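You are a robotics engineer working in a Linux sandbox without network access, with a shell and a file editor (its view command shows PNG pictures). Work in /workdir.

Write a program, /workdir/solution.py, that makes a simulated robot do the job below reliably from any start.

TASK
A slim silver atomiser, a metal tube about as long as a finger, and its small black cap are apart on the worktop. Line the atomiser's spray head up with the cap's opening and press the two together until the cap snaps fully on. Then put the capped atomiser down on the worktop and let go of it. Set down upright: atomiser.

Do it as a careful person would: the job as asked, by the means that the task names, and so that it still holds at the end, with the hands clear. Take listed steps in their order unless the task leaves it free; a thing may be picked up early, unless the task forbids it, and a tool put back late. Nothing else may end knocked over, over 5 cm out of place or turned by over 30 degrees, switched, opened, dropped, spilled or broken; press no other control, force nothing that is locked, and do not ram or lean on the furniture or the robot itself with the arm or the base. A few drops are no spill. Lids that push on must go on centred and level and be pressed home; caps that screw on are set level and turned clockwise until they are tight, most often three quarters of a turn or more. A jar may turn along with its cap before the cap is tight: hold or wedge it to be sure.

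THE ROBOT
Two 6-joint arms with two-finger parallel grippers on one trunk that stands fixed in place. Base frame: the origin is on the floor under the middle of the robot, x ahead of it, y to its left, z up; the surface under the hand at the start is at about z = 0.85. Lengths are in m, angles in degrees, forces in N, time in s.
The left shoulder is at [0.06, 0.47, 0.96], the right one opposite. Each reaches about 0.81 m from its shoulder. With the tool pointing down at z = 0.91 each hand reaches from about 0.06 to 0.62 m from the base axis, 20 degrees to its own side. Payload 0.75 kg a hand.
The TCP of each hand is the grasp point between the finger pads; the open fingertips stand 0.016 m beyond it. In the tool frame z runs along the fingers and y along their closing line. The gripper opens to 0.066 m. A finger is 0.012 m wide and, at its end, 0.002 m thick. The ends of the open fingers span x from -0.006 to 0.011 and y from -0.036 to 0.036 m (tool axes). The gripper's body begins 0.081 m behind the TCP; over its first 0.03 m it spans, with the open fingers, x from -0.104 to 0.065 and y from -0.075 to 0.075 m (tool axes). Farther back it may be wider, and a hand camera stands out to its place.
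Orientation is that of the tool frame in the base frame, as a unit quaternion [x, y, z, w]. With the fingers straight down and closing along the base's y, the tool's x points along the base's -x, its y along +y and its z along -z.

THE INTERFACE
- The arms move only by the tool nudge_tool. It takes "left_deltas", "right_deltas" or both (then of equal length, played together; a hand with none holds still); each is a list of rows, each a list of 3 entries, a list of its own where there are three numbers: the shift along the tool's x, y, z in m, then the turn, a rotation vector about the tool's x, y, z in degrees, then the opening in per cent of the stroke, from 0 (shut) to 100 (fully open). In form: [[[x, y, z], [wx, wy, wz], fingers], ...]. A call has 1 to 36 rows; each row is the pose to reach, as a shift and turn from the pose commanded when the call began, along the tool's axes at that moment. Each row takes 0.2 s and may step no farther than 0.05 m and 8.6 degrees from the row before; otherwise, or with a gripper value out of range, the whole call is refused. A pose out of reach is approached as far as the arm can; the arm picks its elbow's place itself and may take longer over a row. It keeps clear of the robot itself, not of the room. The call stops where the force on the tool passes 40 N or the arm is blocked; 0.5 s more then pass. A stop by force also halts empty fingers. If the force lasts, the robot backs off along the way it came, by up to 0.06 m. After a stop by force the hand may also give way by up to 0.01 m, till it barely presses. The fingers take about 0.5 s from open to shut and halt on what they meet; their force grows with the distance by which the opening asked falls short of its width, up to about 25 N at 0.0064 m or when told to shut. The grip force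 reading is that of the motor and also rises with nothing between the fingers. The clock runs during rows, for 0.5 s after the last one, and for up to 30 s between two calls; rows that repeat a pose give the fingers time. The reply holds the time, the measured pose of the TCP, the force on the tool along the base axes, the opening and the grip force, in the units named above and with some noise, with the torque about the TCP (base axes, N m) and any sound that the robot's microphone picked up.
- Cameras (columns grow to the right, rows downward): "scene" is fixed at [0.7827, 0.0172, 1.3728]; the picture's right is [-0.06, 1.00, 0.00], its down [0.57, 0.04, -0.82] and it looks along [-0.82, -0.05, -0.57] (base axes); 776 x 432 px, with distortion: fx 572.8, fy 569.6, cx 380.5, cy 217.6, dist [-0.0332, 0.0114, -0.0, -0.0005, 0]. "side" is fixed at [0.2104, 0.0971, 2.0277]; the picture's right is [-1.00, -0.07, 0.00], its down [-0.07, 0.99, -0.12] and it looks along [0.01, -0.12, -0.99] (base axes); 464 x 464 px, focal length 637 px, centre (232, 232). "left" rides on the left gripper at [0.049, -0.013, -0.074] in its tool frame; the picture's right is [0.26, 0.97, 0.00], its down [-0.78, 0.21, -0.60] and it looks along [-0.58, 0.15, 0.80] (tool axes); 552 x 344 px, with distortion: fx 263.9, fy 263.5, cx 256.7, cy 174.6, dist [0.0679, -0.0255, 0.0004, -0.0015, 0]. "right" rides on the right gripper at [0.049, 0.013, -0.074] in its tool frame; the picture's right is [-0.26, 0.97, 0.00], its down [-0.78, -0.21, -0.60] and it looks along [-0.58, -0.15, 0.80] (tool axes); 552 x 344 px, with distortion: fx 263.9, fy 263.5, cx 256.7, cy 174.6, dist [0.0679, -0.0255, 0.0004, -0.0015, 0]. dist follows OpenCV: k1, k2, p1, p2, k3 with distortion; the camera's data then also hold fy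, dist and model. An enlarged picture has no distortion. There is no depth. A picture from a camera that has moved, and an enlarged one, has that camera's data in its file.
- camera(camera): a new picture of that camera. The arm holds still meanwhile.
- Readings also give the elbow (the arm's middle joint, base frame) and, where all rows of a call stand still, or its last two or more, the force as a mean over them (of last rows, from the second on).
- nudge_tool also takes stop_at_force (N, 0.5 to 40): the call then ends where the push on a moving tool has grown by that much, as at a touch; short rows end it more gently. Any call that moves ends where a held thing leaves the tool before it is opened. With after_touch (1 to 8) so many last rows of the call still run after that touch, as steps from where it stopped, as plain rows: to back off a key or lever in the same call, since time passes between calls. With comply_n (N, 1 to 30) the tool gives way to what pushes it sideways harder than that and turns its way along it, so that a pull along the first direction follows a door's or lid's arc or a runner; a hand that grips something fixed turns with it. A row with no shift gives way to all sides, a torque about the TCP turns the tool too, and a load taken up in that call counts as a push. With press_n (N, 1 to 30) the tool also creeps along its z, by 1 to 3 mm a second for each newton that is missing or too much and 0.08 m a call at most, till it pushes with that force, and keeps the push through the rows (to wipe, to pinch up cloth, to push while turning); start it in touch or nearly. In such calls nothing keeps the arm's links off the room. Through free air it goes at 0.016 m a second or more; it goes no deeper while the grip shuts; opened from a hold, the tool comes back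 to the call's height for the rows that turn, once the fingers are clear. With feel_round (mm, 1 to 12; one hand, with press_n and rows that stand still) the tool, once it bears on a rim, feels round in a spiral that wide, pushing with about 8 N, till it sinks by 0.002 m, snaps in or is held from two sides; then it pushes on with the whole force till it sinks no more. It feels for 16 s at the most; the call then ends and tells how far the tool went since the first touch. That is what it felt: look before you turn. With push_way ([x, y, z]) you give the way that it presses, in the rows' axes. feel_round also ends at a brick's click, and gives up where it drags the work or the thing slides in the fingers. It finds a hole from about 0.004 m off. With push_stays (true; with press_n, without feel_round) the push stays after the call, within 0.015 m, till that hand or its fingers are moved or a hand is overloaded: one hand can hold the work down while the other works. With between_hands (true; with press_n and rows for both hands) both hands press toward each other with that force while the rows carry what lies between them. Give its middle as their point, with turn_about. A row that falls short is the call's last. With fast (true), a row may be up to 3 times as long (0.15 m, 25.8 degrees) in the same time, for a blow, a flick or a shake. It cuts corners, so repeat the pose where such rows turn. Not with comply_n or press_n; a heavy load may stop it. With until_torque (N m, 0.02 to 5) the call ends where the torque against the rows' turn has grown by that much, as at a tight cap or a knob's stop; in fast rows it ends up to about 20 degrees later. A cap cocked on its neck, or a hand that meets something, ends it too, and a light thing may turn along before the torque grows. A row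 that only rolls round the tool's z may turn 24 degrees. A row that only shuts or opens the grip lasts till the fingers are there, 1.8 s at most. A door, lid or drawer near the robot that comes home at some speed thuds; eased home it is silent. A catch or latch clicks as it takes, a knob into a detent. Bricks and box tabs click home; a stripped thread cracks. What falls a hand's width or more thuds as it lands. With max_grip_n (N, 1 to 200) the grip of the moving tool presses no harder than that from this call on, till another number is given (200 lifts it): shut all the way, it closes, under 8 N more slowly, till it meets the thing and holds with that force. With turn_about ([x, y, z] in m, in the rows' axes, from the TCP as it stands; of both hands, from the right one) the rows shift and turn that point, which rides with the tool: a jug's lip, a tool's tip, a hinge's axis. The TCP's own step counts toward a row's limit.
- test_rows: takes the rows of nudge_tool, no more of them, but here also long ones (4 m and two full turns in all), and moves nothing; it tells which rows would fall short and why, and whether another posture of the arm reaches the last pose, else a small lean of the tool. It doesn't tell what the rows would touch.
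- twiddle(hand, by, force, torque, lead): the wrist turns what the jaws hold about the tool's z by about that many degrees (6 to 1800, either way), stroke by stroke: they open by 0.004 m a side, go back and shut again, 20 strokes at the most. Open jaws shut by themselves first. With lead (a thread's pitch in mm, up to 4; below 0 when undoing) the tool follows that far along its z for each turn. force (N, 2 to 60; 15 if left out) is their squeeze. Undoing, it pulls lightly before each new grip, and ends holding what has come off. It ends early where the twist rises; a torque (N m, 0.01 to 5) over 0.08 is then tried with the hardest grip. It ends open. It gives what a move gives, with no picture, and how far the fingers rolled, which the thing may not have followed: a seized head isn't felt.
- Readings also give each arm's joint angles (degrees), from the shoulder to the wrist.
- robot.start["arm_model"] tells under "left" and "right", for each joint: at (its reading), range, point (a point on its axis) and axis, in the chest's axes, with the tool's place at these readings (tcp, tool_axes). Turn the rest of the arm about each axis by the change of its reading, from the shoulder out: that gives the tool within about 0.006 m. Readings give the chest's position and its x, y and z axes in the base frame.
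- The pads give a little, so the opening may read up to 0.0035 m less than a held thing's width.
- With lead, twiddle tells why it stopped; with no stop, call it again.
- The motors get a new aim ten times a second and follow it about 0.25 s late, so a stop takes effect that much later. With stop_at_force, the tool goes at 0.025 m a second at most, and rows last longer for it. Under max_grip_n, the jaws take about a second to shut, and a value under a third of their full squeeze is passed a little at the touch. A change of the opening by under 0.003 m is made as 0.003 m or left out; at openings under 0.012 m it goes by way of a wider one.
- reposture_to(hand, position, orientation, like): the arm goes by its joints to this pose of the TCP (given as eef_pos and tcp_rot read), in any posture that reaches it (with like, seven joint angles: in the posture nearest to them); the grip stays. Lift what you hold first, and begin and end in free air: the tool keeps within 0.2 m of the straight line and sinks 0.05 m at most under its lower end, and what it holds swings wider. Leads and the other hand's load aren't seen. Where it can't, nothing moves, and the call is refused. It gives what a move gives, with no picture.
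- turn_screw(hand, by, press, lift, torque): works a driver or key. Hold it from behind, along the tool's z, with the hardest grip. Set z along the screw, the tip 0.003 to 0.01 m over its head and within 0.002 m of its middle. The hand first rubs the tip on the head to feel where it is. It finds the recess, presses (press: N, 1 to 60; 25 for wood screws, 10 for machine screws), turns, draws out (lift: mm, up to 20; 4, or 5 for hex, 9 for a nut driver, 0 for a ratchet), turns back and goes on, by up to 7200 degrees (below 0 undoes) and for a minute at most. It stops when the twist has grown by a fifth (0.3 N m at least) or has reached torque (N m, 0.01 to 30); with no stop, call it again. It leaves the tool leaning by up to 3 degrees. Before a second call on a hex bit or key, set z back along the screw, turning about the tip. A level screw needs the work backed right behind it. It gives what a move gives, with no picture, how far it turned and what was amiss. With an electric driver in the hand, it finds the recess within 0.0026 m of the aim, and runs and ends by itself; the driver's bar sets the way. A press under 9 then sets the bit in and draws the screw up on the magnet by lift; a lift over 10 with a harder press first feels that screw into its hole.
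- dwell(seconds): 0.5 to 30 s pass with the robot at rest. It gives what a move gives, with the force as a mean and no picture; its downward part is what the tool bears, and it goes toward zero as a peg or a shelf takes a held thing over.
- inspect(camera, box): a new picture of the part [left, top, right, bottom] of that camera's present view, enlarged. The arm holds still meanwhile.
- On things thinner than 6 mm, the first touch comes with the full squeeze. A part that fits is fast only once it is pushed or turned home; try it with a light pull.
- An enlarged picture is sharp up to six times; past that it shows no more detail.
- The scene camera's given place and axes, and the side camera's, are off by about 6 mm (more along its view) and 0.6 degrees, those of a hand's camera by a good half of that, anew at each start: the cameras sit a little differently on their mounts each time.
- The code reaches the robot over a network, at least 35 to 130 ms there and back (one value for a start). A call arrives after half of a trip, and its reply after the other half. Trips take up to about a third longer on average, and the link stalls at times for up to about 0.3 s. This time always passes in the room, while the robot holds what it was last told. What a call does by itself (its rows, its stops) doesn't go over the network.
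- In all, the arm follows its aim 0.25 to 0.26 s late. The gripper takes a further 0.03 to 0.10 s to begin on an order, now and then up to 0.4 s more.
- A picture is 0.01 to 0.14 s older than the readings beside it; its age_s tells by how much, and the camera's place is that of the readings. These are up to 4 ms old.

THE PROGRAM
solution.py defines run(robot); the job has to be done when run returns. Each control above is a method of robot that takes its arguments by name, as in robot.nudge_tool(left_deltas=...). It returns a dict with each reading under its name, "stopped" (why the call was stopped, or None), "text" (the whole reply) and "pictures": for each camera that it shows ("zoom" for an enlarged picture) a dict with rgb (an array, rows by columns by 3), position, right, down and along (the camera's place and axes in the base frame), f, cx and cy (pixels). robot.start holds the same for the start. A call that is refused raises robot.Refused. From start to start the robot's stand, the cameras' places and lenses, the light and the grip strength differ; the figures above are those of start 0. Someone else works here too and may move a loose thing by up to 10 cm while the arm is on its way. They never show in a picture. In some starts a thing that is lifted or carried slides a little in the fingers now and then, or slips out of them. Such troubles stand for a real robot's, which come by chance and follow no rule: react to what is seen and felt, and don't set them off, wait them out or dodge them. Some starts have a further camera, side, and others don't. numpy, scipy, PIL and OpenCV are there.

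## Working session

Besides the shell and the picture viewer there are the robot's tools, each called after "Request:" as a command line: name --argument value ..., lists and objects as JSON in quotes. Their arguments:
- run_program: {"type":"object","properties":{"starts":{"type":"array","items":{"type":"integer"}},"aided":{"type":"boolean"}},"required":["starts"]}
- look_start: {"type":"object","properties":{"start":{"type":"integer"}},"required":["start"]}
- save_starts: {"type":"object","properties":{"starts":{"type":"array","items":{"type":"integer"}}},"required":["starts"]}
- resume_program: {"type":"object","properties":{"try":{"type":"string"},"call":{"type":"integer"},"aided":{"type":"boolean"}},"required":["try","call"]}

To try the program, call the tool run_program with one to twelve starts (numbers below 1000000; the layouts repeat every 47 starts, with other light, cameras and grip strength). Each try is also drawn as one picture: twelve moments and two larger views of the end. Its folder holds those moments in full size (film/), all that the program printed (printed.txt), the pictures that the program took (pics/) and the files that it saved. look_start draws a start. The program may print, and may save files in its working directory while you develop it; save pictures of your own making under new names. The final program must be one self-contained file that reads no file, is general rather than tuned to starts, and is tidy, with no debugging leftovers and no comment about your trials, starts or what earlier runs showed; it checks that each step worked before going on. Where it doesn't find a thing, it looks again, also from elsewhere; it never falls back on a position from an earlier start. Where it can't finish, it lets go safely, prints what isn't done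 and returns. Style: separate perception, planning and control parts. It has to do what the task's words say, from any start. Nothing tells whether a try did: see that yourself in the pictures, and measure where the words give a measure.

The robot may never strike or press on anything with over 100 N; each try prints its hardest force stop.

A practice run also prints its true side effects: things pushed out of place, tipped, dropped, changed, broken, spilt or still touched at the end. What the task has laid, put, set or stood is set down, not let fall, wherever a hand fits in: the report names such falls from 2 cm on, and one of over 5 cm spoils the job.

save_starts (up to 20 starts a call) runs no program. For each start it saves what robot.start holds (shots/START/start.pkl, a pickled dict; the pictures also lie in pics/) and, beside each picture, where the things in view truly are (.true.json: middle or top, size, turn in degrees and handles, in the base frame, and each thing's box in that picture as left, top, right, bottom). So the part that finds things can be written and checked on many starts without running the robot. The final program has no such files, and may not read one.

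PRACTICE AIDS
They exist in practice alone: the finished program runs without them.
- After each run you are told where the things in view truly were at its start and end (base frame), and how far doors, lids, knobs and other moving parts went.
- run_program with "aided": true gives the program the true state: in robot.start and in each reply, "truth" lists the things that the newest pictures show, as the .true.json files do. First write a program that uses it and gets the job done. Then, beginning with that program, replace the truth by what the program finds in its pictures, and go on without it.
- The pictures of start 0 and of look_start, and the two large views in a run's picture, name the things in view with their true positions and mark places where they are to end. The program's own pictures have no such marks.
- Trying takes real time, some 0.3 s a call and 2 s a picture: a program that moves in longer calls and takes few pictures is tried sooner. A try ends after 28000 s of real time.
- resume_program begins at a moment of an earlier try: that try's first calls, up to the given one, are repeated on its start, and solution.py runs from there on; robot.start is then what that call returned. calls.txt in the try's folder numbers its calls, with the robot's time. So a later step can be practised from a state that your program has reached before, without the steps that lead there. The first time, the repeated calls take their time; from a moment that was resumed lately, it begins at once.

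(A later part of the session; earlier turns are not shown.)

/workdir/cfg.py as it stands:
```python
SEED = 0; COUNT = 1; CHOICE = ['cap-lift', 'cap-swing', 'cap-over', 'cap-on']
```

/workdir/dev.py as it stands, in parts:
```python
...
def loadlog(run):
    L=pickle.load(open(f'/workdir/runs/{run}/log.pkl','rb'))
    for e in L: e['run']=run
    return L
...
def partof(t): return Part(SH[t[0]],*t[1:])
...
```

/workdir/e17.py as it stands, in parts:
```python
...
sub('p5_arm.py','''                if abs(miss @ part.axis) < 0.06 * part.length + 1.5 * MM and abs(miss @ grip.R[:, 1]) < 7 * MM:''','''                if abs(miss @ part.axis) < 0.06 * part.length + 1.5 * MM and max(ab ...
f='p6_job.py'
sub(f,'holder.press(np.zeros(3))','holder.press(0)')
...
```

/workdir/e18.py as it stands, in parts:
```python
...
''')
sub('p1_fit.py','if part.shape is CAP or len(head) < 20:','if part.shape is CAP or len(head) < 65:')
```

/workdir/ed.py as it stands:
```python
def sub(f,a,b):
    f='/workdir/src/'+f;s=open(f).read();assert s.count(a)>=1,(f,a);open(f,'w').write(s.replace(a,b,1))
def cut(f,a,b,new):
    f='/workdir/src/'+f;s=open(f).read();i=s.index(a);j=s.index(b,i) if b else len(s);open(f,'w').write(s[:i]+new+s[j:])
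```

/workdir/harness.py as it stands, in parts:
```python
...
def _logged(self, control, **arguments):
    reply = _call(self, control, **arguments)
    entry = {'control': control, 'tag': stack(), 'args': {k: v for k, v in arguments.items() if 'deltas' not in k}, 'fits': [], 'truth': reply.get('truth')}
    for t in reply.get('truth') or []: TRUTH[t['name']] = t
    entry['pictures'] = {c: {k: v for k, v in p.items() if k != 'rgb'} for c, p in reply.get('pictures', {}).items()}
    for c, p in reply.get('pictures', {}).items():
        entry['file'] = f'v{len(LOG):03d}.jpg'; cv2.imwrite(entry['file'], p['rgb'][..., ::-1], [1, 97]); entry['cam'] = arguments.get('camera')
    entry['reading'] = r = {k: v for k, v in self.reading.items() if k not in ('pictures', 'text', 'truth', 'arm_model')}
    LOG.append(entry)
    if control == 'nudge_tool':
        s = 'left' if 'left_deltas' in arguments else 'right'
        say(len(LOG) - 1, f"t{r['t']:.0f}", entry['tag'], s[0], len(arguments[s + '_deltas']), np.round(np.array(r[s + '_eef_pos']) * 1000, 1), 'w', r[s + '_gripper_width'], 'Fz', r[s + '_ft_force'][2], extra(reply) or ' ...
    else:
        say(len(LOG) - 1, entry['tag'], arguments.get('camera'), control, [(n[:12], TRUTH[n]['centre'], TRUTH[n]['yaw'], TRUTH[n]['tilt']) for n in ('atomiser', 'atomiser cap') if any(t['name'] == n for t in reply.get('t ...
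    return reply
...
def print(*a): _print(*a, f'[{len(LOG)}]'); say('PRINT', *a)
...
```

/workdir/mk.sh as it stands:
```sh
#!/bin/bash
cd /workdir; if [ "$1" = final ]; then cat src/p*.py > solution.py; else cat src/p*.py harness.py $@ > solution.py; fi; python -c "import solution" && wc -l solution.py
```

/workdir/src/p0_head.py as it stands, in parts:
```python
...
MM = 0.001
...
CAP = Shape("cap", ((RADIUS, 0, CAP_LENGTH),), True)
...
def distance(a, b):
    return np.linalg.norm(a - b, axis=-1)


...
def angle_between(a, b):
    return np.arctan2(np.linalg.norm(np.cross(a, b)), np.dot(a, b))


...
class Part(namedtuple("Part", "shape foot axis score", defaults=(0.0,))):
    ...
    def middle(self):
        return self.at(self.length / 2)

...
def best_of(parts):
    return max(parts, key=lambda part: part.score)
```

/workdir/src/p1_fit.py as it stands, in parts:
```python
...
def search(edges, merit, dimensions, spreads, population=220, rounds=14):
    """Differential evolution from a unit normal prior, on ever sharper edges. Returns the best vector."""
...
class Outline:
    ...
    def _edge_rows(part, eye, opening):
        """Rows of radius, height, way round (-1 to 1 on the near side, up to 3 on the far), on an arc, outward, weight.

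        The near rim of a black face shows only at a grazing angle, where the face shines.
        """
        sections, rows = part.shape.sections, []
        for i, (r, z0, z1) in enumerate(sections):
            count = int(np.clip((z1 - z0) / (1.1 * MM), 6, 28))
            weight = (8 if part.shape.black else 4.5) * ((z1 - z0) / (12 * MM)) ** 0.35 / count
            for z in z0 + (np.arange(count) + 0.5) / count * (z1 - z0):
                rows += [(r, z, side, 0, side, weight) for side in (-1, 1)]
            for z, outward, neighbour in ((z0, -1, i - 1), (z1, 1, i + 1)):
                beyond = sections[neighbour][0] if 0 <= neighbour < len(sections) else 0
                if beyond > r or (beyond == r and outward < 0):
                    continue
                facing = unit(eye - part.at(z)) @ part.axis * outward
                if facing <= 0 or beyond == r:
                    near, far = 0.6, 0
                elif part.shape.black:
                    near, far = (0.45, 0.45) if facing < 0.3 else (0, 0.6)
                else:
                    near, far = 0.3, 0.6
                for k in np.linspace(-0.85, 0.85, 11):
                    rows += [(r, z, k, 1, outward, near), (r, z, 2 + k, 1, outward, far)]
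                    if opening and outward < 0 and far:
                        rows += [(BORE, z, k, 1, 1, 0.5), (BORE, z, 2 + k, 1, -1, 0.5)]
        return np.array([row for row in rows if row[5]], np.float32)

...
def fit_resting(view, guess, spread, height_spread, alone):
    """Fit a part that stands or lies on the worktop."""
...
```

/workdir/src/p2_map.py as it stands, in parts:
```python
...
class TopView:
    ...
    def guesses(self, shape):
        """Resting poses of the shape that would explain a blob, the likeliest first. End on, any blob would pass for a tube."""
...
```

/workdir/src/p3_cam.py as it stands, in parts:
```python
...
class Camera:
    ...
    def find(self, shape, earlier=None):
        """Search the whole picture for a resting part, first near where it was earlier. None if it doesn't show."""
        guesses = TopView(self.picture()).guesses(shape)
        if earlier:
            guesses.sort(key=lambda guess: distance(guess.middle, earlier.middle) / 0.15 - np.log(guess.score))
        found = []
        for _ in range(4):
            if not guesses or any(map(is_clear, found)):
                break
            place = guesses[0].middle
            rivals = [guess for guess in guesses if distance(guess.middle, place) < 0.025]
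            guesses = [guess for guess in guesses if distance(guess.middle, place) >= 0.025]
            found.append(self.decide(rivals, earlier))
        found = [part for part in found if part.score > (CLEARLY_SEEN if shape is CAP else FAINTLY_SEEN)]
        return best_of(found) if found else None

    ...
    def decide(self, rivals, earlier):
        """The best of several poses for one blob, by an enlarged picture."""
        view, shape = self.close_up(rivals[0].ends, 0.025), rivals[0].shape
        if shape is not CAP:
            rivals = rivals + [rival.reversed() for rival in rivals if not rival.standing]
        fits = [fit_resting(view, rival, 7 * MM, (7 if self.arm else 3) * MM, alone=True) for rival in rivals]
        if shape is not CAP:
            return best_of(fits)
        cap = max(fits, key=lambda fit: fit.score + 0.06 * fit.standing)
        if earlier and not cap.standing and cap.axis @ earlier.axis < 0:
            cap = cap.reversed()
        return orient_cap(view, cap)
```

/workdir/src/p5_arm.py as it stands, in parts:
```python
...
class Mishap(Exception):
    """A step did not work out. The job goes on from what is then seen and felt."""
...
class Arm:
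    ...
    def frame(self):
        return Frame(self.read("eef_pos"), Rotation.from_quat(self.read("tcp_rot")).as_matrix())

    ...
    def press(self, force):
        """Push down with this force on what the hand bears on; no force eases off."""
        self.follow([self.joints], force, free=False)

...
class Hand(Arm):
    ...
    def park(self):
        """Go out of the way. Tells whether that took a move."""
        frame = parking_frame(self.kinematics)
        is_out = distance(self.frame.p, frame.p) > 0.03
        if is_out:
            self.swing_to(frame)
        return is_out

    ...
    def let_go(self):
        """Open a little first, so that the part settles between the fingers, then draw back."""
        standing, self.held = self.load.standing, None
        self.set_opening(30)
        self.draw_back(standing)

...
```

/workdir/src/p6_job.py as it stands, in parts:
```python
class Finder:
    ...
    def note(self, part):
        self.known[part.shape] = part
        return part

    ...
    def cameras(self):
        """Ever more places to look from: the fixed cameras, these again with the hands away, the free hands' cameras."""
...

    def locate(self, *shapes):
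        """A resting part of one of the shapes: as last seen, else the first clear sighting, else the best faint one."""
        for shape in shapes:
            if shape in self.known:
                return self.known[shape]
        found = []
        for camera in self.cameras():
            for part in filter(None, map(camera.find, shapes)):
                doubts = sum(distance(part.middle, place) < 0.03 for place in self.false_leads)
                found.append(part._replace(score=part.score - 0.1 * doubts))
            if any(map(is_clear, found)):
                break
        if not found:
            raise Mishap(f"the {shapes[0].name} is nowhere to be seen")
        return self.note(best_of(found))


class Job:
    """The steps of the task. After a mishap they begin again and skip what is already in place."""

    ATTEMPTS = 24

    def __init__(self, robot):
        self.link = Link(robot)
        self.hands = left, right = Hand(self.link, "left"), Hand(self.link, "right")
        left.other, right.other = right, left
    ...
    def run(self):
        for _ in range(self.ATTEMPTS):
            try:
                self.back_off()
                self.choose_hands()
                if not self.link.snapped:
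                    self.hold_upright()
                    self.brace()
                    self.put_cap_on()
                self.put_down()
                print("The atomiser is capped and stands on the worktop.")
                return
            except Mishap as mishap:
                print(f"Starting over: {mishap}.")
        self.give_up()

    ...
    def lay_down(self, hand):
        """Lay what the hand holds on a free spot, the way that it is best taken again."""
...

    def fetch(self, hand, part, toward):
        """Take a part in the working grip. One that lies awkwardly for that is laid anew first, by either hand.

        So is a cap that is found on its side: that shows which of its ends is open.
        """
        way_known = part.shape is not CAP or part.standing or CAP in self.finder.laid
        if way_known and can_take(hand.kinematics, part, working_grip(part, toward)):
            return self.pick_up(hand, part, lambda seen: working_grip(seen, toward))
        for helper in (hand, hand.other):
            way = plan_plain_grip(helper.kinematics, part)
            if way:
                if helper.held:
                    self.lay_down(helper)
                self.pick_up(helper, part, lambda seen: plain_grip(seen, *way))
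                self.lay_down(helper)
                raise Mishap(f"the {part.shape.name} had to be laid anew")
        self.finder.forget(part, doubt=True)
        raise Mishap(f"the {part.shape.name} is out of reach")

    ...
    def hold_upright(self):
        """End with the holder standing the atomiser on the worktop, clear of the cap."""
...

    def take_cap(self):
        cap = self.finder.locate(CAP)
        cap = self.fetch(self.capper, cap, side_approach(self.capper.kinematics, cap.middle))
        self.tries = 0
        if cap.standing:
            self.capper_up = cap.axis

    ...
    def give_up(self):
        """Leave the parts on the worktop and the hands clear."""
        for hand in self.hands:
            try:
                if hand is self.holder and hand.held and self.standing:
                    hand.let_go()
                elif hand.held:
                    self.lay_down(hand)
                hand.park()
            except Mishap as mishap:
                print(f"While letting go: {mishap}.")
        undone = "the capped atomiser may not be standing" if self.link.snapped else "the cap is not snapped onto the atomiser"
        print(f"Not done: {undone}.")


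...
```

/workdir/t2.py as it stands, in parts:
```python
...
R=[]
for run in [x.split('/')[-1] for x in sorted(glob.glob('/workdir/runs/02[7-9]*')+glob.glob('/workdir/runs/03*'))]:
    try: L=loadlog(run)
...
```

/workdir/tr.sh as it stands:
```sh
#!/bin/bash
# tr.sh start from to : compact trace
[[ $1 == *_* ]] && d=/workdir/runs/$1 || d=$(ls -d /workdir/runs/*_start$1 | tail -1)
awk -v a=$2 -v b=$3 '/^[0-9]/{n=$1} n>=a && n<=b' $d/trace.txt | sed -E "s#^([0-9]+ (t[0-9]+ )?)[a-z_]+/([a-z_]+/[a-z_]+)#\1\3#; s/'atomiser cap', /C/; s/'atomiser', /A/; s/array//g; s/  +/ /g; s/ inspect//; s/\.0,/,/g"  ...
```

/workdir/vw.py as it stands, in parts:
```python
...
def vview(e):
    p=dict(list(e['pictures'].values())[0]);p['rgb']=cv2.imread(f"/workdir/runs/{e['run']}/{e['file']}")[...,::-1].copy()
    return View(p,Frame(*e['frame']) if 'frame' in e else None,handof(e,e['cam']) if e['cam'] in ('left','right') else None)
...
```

View /workdir/m.png

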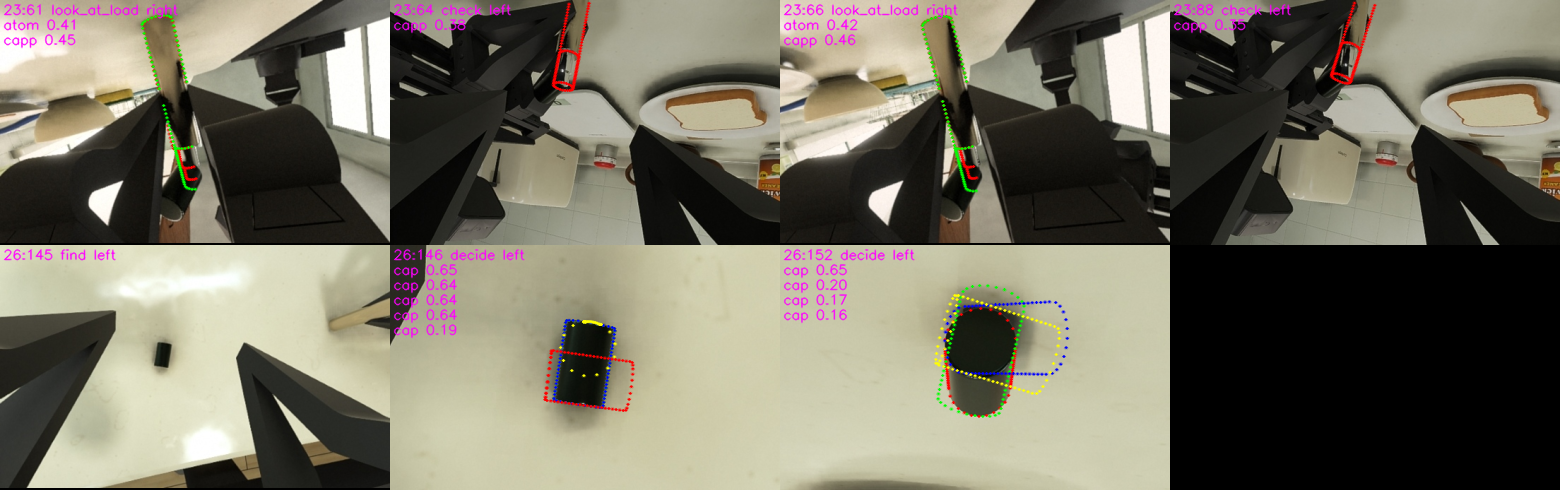

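```bash
cd /workdir && ./tr.sh 031_start27 72 135 "lower_to\|fit cap 0\.[012]\|fit cap -" | sed -E 's/\[\(A.*\(C/(C/' | cut -c1-110 | grep -v "find/decide" | head -60; ./tr.sh 031_start21 59 93 "lower_to\|fit cap 0\.[012]\|fit cap -" | sed -E 's/\[\(A.*\(C/(C/' | cut -c1-110| grep -v "find/decide" | head -30;  python vw.py 031_start27:76-80,106-109 031_start21:63,64,73,74,82,83,85,86
```

```text
72 t114 move/move l 24 [ 350.2 -131.8 978.6] w 0.0 Fz 4.6 
PRINT Starting over: the cap is not in the left hand.
73 t116 draw_back/set_opening l 3 [ 350.9 -131.2 977.7] w 0.0498 Fz 1.8 
74 t117 move/move l 5 [ 320.8 -108.6 1003.7] w 0.0498 Fz -0.1 
75 check_grip/look_at_load right camera (C[0.273, -0.11, 0.858], 129, 90)]
 fit atomis 0.61 [ 372.6 -105.8 893.5] [ 0.02 -0.05 1. ] moved [ 0.1 -1.1 -0.1] 1.1
 fit capped 0.44 [ 372. -104.4 896.6] [-0.01 0.04 1. ] moved [-0.6 0.4 0.3] 6.0
 >> look_at_load (True, 'right', ([42.9, 61.9]), ([ 1.7, 0.3, 10.4]))
76 locate/find scene camera (C[0.273, -0.11, 0.858], 129, 90)]
78 locate/find side camera (C[0.273, -0.11, 0.858], 129, 90)]
83 t130 park/swing_to l 18 [ 277.9 271.8 1056.7] w 0.0498 Fz 5.4 
84 locate/find scene camera (C[0.273, -0.11, 0.858], 129, 90)]
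87 locate/find side camera (C[0.273, -0.11, 0.858], 129, 90)]
 fit cap 0.66 [ 267.6 -108.5 853.8] [-0.78 -0.63 -0.01] moved [-0.4 -1.2 -4. ] 1.9
 fit cap 0.66 [ 267.7 -108.5 853.6] [0.78 0.63 0.01] moved [-1.4 -3.8 -4.1] 52.8
 fit cap 0.61 [ 267.4 -108.3 854.8] [-0.79 -0.62 0.03] moved [-1.7 -3.7 -2.9] 36.4
89 t136 move/move r 5 [ 372.5 -113.7 943.8] w 0.0142 Fz -9.5 
90 t138 hold_upright/swing_to r 5 [ 385.7 -177.1 935.9] w 0.0142 Fz -6.5 
91 check_grip/look_at_load right camera (C[0.273, -0.11, 0.858], 129, 90)]
 fit atomis 0.63 [ 385. -167.5 930.4] [-0. 0.04 1. ] moved [0. 1.3 0.8] 2.4
 >> look_at_load (True, 'right', ([41.9, 64.3]), ([ 1.3, 0.2, 11.5]))
92 stand/true_axis scene (C[0.273, -0.11, 0.858], 129, 90)]
 fit atomis 0.52 [ 380. -176.3 920.4] [-0.01 0.04 1. ] moved [ -5.1 -8.8 -10. ] 0.6
 >> true_axis [-0.4 2.4]
93 t140 move/move r 2 [ 387. -178.5 937.8] w 0.0142 Fz 4.7 
106 t155 brace/press r 2 [ 389.3 -177.6 899.4] w 0.0142 Fz 0.7 
107 t161 pick_up/swing_to l 26 [317.5 -62.2 915. ] w 0.066 Fz -2.1 
108 find_again/find left camera (C[0.273, -0.11, 0.858], 129, 90)]
PRINT Starting over: the cap is not where it was.
110 check_grip/look_at_load right camera (C[0.273, -0.11, 0.858], 129, 90)]
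 fit atomis 0.72 [ 388.2 -169.6 893.4] [ 0. -0.06 1. ] moved [-0.3 -1.5 -1.2] 2.3
 fit capped 0.42 [ 388.3 -169.3 896. ] [ 0.01 -0.05 1. ] moved [-0.1 -1.2 -1.2] 1.7
 >> look_at_load (True, 'right', ([43.2, 62. ]), ([ 1.9, 0.5, 10.2]))
111 locate/find scene camera (C[0.273, -0.11, 0.858], 129, 90)]
116 locate/find side camera (C[0.273, -0.11, 0.858], 129, 90)]
 fit cap 0.67 [ 267.6 -108.5 853.8] [-0.78 -0.63 -0.01] moved [-0.4 -1.3 -4. ] 2.1
 fit cap 0.62 [ 267.3 -108.2 855.3] [-0.78 -0.62 0.03] moved [-1.7 -3.8 -2.5] 36.3
 fit cap 0.66 [ 267.6 -108.4 854. ] [0.78 0.63 0. ] moved [-1.4 -4. -3.7] 53.1
118 t174 brace/press r 2 [ 388.8 -178.4 899.2] w 0.0142 Fz 1.5 
119 t175 pick_up/swing_to l 3 [319.8 -66.3 923.6] w 0.066 Fz -6.5 
120 find_again/find left camera (C[0.273, -0.11, 0.858], 129, 90)]
PRINT Starting over: the cap is not where it was.
122 check_grip/look_at_load right camera (C[0.273, -0.11, 0.858], 129, 90)]
 fit atomis 0.7 [ 388. -170. 893.3] [ 0. -0.06 1. ] moved [0.1 0.1 0.2] 0.2
 fit capped 0.44 [ 387.9 -170.5 895.7] [-0. -0.07 1. ] moved [ 0. -0.3 0. ] 1.0
 >> look_at_load (True, 'right', ([43. , 62.1]), ([ 1.8, 0.4, 10.2]))
123 locate/find scene camera (C[0.273, -0.11, 0.858], 129, 90)]
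128 locate/find side camera (C[0.273, -0.11, 0.858], 129, 90)]
 fit cap 0.69 [ 267.6 -108.5 853.8] [-0.78 -0.63 -0.01] moved [-1.1 -2.2 -4. ] 4.9
 fit cap 0.63 [ 267.3 -108.3 855.3] [-0.78 -0.62 0.03] moved [-2.1 -4.3 -2.5] 37.8
 fit cap 0.69 [ 267.6 -108.5 853.8] [0.78 0.63 0.01] moved [-1.8 -4.5 -3.9] 51.5
130 t187 brace/press r 2 [ 388.5 -178.7 899.2] w 0.0142 Fz 2.3 
131 t188 pick_up/swing_to l 3 [319.4 -65.9 923.9] w 0.066 Fz -3.4 
132 find_again/find left camera (C[0.273, -0.11, 0.858], 129, 90)]
PRINT Starting over: the cap is not where it was.
134 check_grip/look_at_load right camera (C[0.273, -0.11, 0.858], 129, 90)]
 fit atomis 0.7 [ 387.3 -170.3 893.3] [ 0. -0.05 1. ] moved [-0.3 -0. 0. ] 0.0
 fit capped 0.42 [ 387.3 -169.8 896.1] [-0. -0.08 1. ] moved [-0.3 0.6 0.2] 1.7
 >> look_at_load (True, 'right', ([43. , 62.1]), ([ 1.8, 0.7, 10.2]))
135 locate/find scene camera (C[0.273, -0.11, 0.858], 129, 90)]
59 t90 move/move l 25 [423.3 -4. 972.5] w 0.0 Fz 3.2 
PRINT Starting over: the cap is not in the left hand.
60 t91 draw_back/set_opening l 3 [423.3 -3.9 972.1] w 0.049 Fz 2.6 
61 t93 move/move l 5 [ 389.1 12.7 1004.7] w 0.049 Fz -2.6 
62 check_grip/look_at_load right camera (C[0.431, -0.01, 0.929], -113, 87)]
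 fit atomis 0.48 [417.4 -3. 892.8] [ 0.02 -0.05 1. ] moved [ 0.1 -1.2 -0.2] 0.5
 fit capped 0.38 [417.4 -2.6 895.5] [ 0.01 -0.03 1. ] moved [ 0.1 -0.7 -0.1] 1.6
 >> look_at_load (True, 'right', ([42. , 60.8]), ([ 2. , -0.1, 9.8]))
63 locate/find scene camera (C[0.431, -0.01, 0.929], -113, 87)]
65 locate/find side camera (C[0.431, -0.01, 0.929], -113, 87)]
70 t104 park/swing_to l 17 [ 279.5 272.6 1053.6] w 0.049 Fz 3.1 
71 locate/find scene camera (C[0.432, -0.01, 0.929], -114, 87)]
74 locate/find side camera (C[0.432, -0.01, 0.928], -114, 87)]
78 t114 cameras/swing_to l 13 [ 260.5 99.2 1064.9] w 0.049 Fz -8.0 
79 locate/find left camera (C[0.432, -0.01, 0.928], -114, 87)]
83 t119 cameras/swing_to l 9 [ 380.3 100.2 1069.3] w 0.049 Fz -12.2 
84 locate/find left camera (C[0.432, -0.01, 0.928], -114, 87)]
88 t126 cameras/swing_to l 17 [ 278.6 301.5 1071.9] w 0.049 Fz 6.6 
89 locate/find left camera (C[0.432, -0.01, 0.928], -114, 87)]
92 t130 park/swing_to l 7 [ 280.5 270.1 1050.3] w 0.049 Fz 5.5 
PRINT Starting over: the cap is nowhere to be seen.
93 check_grip/look_at_load right camera (C[0.432, -0.01, 0.928], -114, 87)]
 fit atomis 0.49 [417.4 -2.5 893. ] [ 0.01 -0.05 1. ] moved [0.1 0.7 0.5] 0.2
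 fit capped 0.38 [417.4 -2.3 895.7] [ 0.01 -0.04 1. ] moved [0. 1. 0.5] 0.6
 >> look_at_load (True, 'right', ([41.6, 60.8]), ([ 1.6, -0.3, 10.5]))
```

View /workdir/m.png

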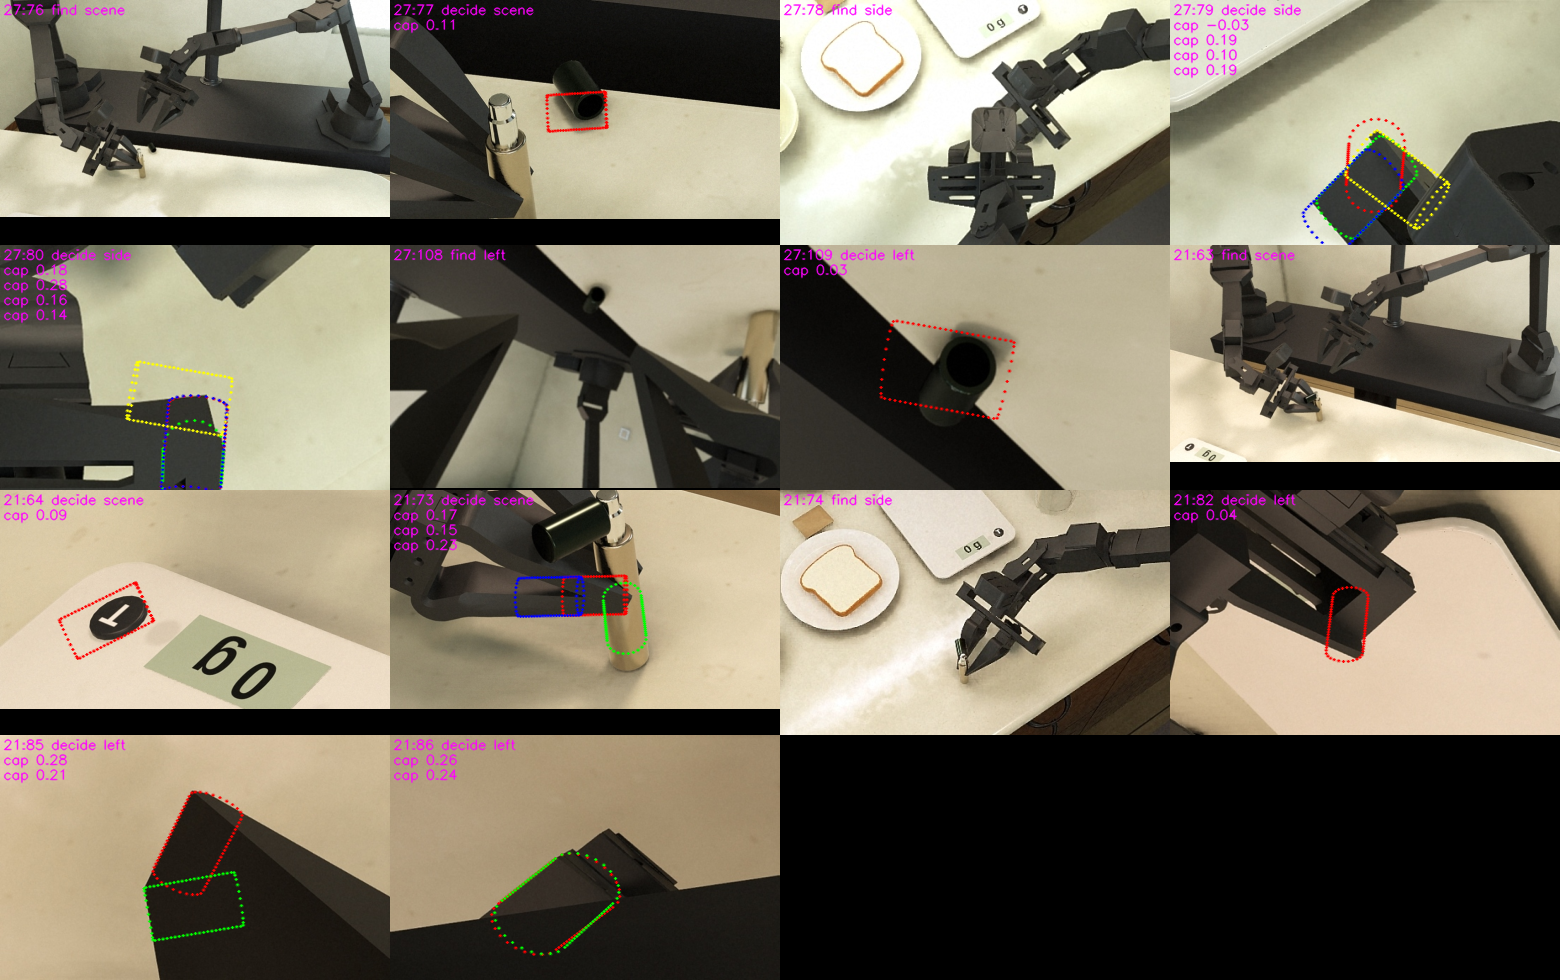

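```bash
cd /workdir && python - <<'E'
from ed import *
sub('p1_fit.py','''        sections, rows = part.shape.sections, []
''','''        sections, rows = part.shape.sections, []
        broadside = min(np.sin(angle_between(eye - part.middle, part.axis)) / 0.6, 1)
''')
sub('p1_fit.py','''weight = (8 if part.shape.black else 4.5) * ((z1''','''weight = broadside * (8 if part.shape.black else 4.5) * ((z1''')
sub('p3_cam.py','''        if earlier:
            guesses.sort(''','''        if earlier:
            guesses.append(earlier._replace(score=0.3))
            guesses.sort(''')
sub('p3_cam.py','''        cap = max(fits, key=lambda fit: fit.score + 0.06 * fit.standing)
''','''        standing = earlier is None or earlier.standing
        cap = max(fits, key=lambda fit: fit.score + 0.06 * (fit.standing == standing))
''')
cut('p6_job.py','    def locate(self','class Job','''    def search(self, cameras, shapes):
        """Sightings of the shapes from one camera after the other, till one of them is clear."""
        found = []
        for camera in cameras:
            for part in filter(None, map(camera.find, shapes)):
                doubts = sum(distance(part.middle, place) < 0.03 for place in self.false_leads)
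                found.append(part._replace(score=part.score - 0.1 * doubts))
            if any(map(is_clear, found)):
                break
        return found

    def glimpse(self, shape):
        """Whether a part is known or shows clearly in a fixed camera."""
        if shape not in self.known:
            for part in filter(is_clear, self.search(self.fixed, [shape])):
                self.note(part)
        return shape in self.known

    def locate(self, *shapes):
        """A resting part of one of the shapes: as last seen, else the first clear sighting, else the best faint one."""
        found = [self.known[shape] for shape in shapes if shape in self.known] or self.search(self.cameras(), shapes)
        if not found:
            raise Mishap(f"the {shapes[0].name} is nowhere to be seen")
        return self.note(best_of(found))


''')
sub('p6_job.py','''                if not self.link.snapped:
                    self.hold_upright()
''','''                if not self.link.snapped:
                    self.account_for_cap()
                    self.hold_upright()
''')
sub('p6_job.py','''    def fetch(self''','''    def release(self, hand):
        """Leave what the hand holds on the worktop, and park."""
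        if hand.held and hand is self.holder and self.standing:
            self.standing = False
            hand.press(0)
            hand.let_go()
        elif hand.held:
            self.lay_down(hand)
        hand.park()

    def fetch(self''')
sub('p6_job.py','''    def take_cap(self):''','''    def account_for_cap(self):
        """A lost cap that doesn't show may be behind the holder, on its fingers or on the head: the holder then lets go."""
        if self.capper.held or CAP in self.finder.known:
            return
        self.capper.park()
        if not self.finder.glimpse(CAP):
            self.release(self.holder)
            self.finder.glimpse(CAP)

    def take_cap(self):''')
sub('p6_job.py','''                if hand is self.holder and hand.held and self.standing:
                    hand.let_go()
                elif hand.held:
                    self.lay_down(hand)
                hand.park()
''','''                self.release(hand)
''')
E
cat > t3.py <<'E'
from vw import *
from multiprocessing import Pool
def job(a):
    run,i=a;e=loadlog(run)[i];v=vview(e)
    G=[partof(f['guess']) for f in e['fits']];old=[partof(f['fit']) for f in e['fits']]
    new=[fit_resting(v,g,7*MM,(7 if v.fingers else 3)*MM,True) for g in G]
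    sc=lambda F,s:round(max([f.score for f in F if f.standing==s],default=0),2)
    t=[t for t in e['truth'] or [] if t['name']=='atomiser cap'];b=best_of(new)
    return run[1:].replace('_start','_'),i,e['cam'],'old',sc(old,True),sc(old,False),'new',sc(new,True),sc(new,False),t and (t[0]['tilt'],round(1000*distance(b.middle[:2],np.array(t[0]['centre'][:2]))))
A=[]
for run in [x.split('/')[-1] for x in sorted(glob.glob('/workdir/runs/02[2-9]*')+glob.glob('/workdir/runs/03*'))]:
    try: L=loadlog(run)
    except Exception: continue
    seen=set()
    for i,e in enumerate(L):
        if e['tag'].endswith('decide') and e['fits'] and e['fits'][0]['fit'][0]=='cap' and max(f['fit'][3] for f in e['fits'])>0.33:
            v=vview(e);k=(e['cam'],tuple(np.round(partof(e['fits'][0]['fit']).middle[:2],2)))
            if k not in seen and any(np.sin(angle_between(v.frame.p-partof(f['fit']).middle,f['fit'][2]))<0.6 for f in e['fits']): A.append((run,i));seen.add(k)
with Pool(8) as p:
    for r in p.map(job,A): print(*r)
E
nproc; python t3.py
```

```text
2
23_22 45 left old 0.78 0.32 new 0.78 0.25 (0, 12)
23_23 46 left old 0.72 0.3 new 0.73 0.25 (0, 7)
23_24 5 side old 0.5 0.26 new 0.54 0.26 (0, 3)
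23_24 47 left old 0.79 0.33 new 0.79 0.28 (0, 11)
23_25 41 left old 0.74 0.31 new 0.75 0.27 (0, 12)
23_26 8 scene old 0.76 0.48 new 0.76 0.48 (0, 6)
23_26 66 left old 0.77 0.3 new 0.78 0.27 (0, 29)
23_27 43 left old 0.78 0.29 new 0.79 0.26 (0, 35)
23_28 7 scene old 0.67 0.26 new 0.69 0.26 (0, 8)
23_28 46 left old 0.82 0.36 new 0.82 0.3 (0, 7)
23_29 3 scene old 0.79 0.45 new 0.79 0.46 (0, 8)
23_29 44 left old 0.8 0.32 new 0.8 0.27 (0, 3)
23_30 45 left old 0.72 0.32 new 0.73 0.25 (0, 8)
23_31 4 scene old 0.59 0.29 new 0.55 0.29 (0, 5)
23_31 47 left old 0.81 0.35 new 0.81 0.3 (0, 7)
23_32 60 left old 0.76 0.31 new 0.76 0.27 (0, 5)
23_33 68 left old 0.75 0.3 new 0.75 0.27 (0, 22)
24_100 4 scene old 0.7 0.28 new 0.7 0.28 []
24_100 45 left old 0.82 0.32 new 0.82 0.29 []
24_101 45 left old 0.8 0.31 new 0.81 0.28 []
24_102 45 left old 0.78 0.33 new 0.79 0.29 []
24_103 6 scene old 0.77 0.42 new 0.78 0.41 []
24_103 45 left old 0.73 0.3 new 0.73 0.25 []
24_104 3 scene old 0.79 0.43 new 0.78 0.43 []
24_104 52 left old 0.77 0.33 new 0.77 0.28 []
24_105 3 scene old 0.39 0.21 new 0.49 0.21 []
24_105 12 scene old 0.41 0.22 new 0.44 0.22 []
24_105 15 side old 0.61 0 new 0.6 0 []
24_105 76 left old 0.81 0.31 new 0.81 0.29 []
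24_106 3 scene old 0.62 0.24 new 0.63 0.24 []
24_106 44 left old 0.76 0.33 new 0.77 0.3 []
24_107 46 left old 0.8 0.33 new 0.8 0.3 []
24_108 46 left old 0.83 0.32 new 0.83 0.28 []
24_109 3 scene old 0.72 0.36 new 0.72 0.36 []
24_109 56 left old 0.77 0.32 new 0.77 0.29 []
24_109 59 left old 0.79 0.35 new 0.79 0.3 []
27_101 75 left old 0.78 0.32 new 0.79 0.3 []
27_103 6 scene old 0.77 0.42 new 0.78 0.42 []
27_103 45 left old 0.72 0.3 new 0.72 0.24 []
27_105 3 scene old 0.41 0.21 new 0.49 0.21 []
27_105 15 side old 0.61 0 new 0.59 0 []
27_105 219 left old 0.76 0.31 new 0.76 0.27 []
27_106 3 scene old 0.62 0.25 new 0.63 0.24 []
27_106 58 left old 0.76 0.33 new 0.75 0.31 []
27_108 68 left old 0.82 0.33 new 0.82 0.28 []
27_109 3 scene old 0.72 0.36 new 0.72 0.36 []
27_109 46 left old 0.77 0.33 new 0.77 0.35 []
27_109 49 left old 0.8 0.34 new 0.8 0.3 []
29_34 66 left old 0.76 0.3 new 0.76 0.28 (0, 6)
29_35 3 scene old 0.78 0.73 new 0.79 0.74 (0, 12)
29_35 116 left old 0.83 0.32 new 0.83 0.28 (0, 5)
29_36 96 left old 0.81 0.33 new 0.82 0.31 (0, 16)
29_37 6 scene old 0.68 0.31 new 0.7 0.31 (0, 4)
29_37 46 left old 0.78 0.32 new 0.78 0.27 (0, 6)
29_38 80 left old 0.75 0.31 new 0.76 0.26 (0, 15)
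30_29 3 scene old 0.79 0.45 new 0.79 0.45 (0, 8)
30_29 71 left old 0.8 0.33 new 0.8 0.28 (0, 3)
30_30 68 left old 0.75 0.31 new 0.75 0.25 (0, 8)
30_31 4 scene old 0.6 0.28 new 0.55 0.29 (0, 5)
30_31 168 left old 0.81 0.37 new 0.81 0.31 (0, 6)
30_33 143 left old 0.74 0.3 new 0.74 0.26 (0, 22)
30_39 113 left old 0.81 0.32 new 0.81 0.28 (0, 9)
31_21 46 left old 0.74 0.27 new 0.74 0.24 (0, 14)
31_21 210 left old 0.68 0.34 new 0.68 0.26 (180, 11)
31_21 241 left old 0.65 0.71 new 0.4 0.71 (90, 12)
31_22 44 left old 0.79 0.32 new 0.79 0.26 (0, 12)
31_22 80 left old 0.78 0.33 new 0.78 0.26 (0, 12)
31_23 45 left old 0.74 0.31 new 0.75 0.24 (0, 7)
31_24 5 side old 0.5 0.26 new 0.54 0.26 (0, 3)
31_24 46 left old 0.8 0.33 new 0.81 0.29 (0, 11)
31_25 41 left old 0.75 0.31 new 0.75 0.27 (0, 12)
31_26 8 scene old 0.76 0.49 new 0.76 0.49 (0, 6)
31_26 68 left old 0.76 0.31 new 0.77 0.27 (0, 29)
31_26 89 side old 0.71 0.32 new 0.71 0.32 (180, 13)
31_26 113 left old 0.7 0.33 new 0.71 0.29 (180, 26)
31_26 116 left old 0.73 0.33 new 0.75 0.27 (180, 29)
31_26 146 left old 0.64 0.65 new 0.3 0.66 (90, 10)
31_26 152 left old 0.2 0.65 new 0.21 0.67 (90, 28)
31_26 164 left old 0.19 0.56 new 0.18 0.61 (90, 28)
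31_27 56 left old 0.78 0.31 new 0.78 0.27 (0, 35)
31_27 88 side old 0.28 0.66 new 0.15 0.66 (90, 6)
31_27 155 left old 0.07 0.54 new 0.06 0.51 (90, 18)
31_27 219 left old 0.05 0.63 new 0.05 0.64 (90, 13)
31_27 311 right old 0.41 0.64 new 0.28 0.65 (90, 3)
31_27 382 left old 0.62 0.66 new 0.22 0.66 (89, 20)
31_27 388 left old 0.29 0.7 new 0.28 0.69 (89, 34)
31_27 400 left old 0.21 0.67 new 0.21 0.69 (89, 37)
31_28 7 scene old 0.68 0.26 new 0.68 0.26 (0, 8)
31_28 83 left old 0.83 0.34 new 0.83 0.29 (0, 7)
```

```bash
cd /workdir && echo "SEED = 0; COUNT = 1; CHOICE = ['cap-over']" > cfg.py; ./mk.sh sc4.py cfg.py
```

```text
1814 solution.py
```

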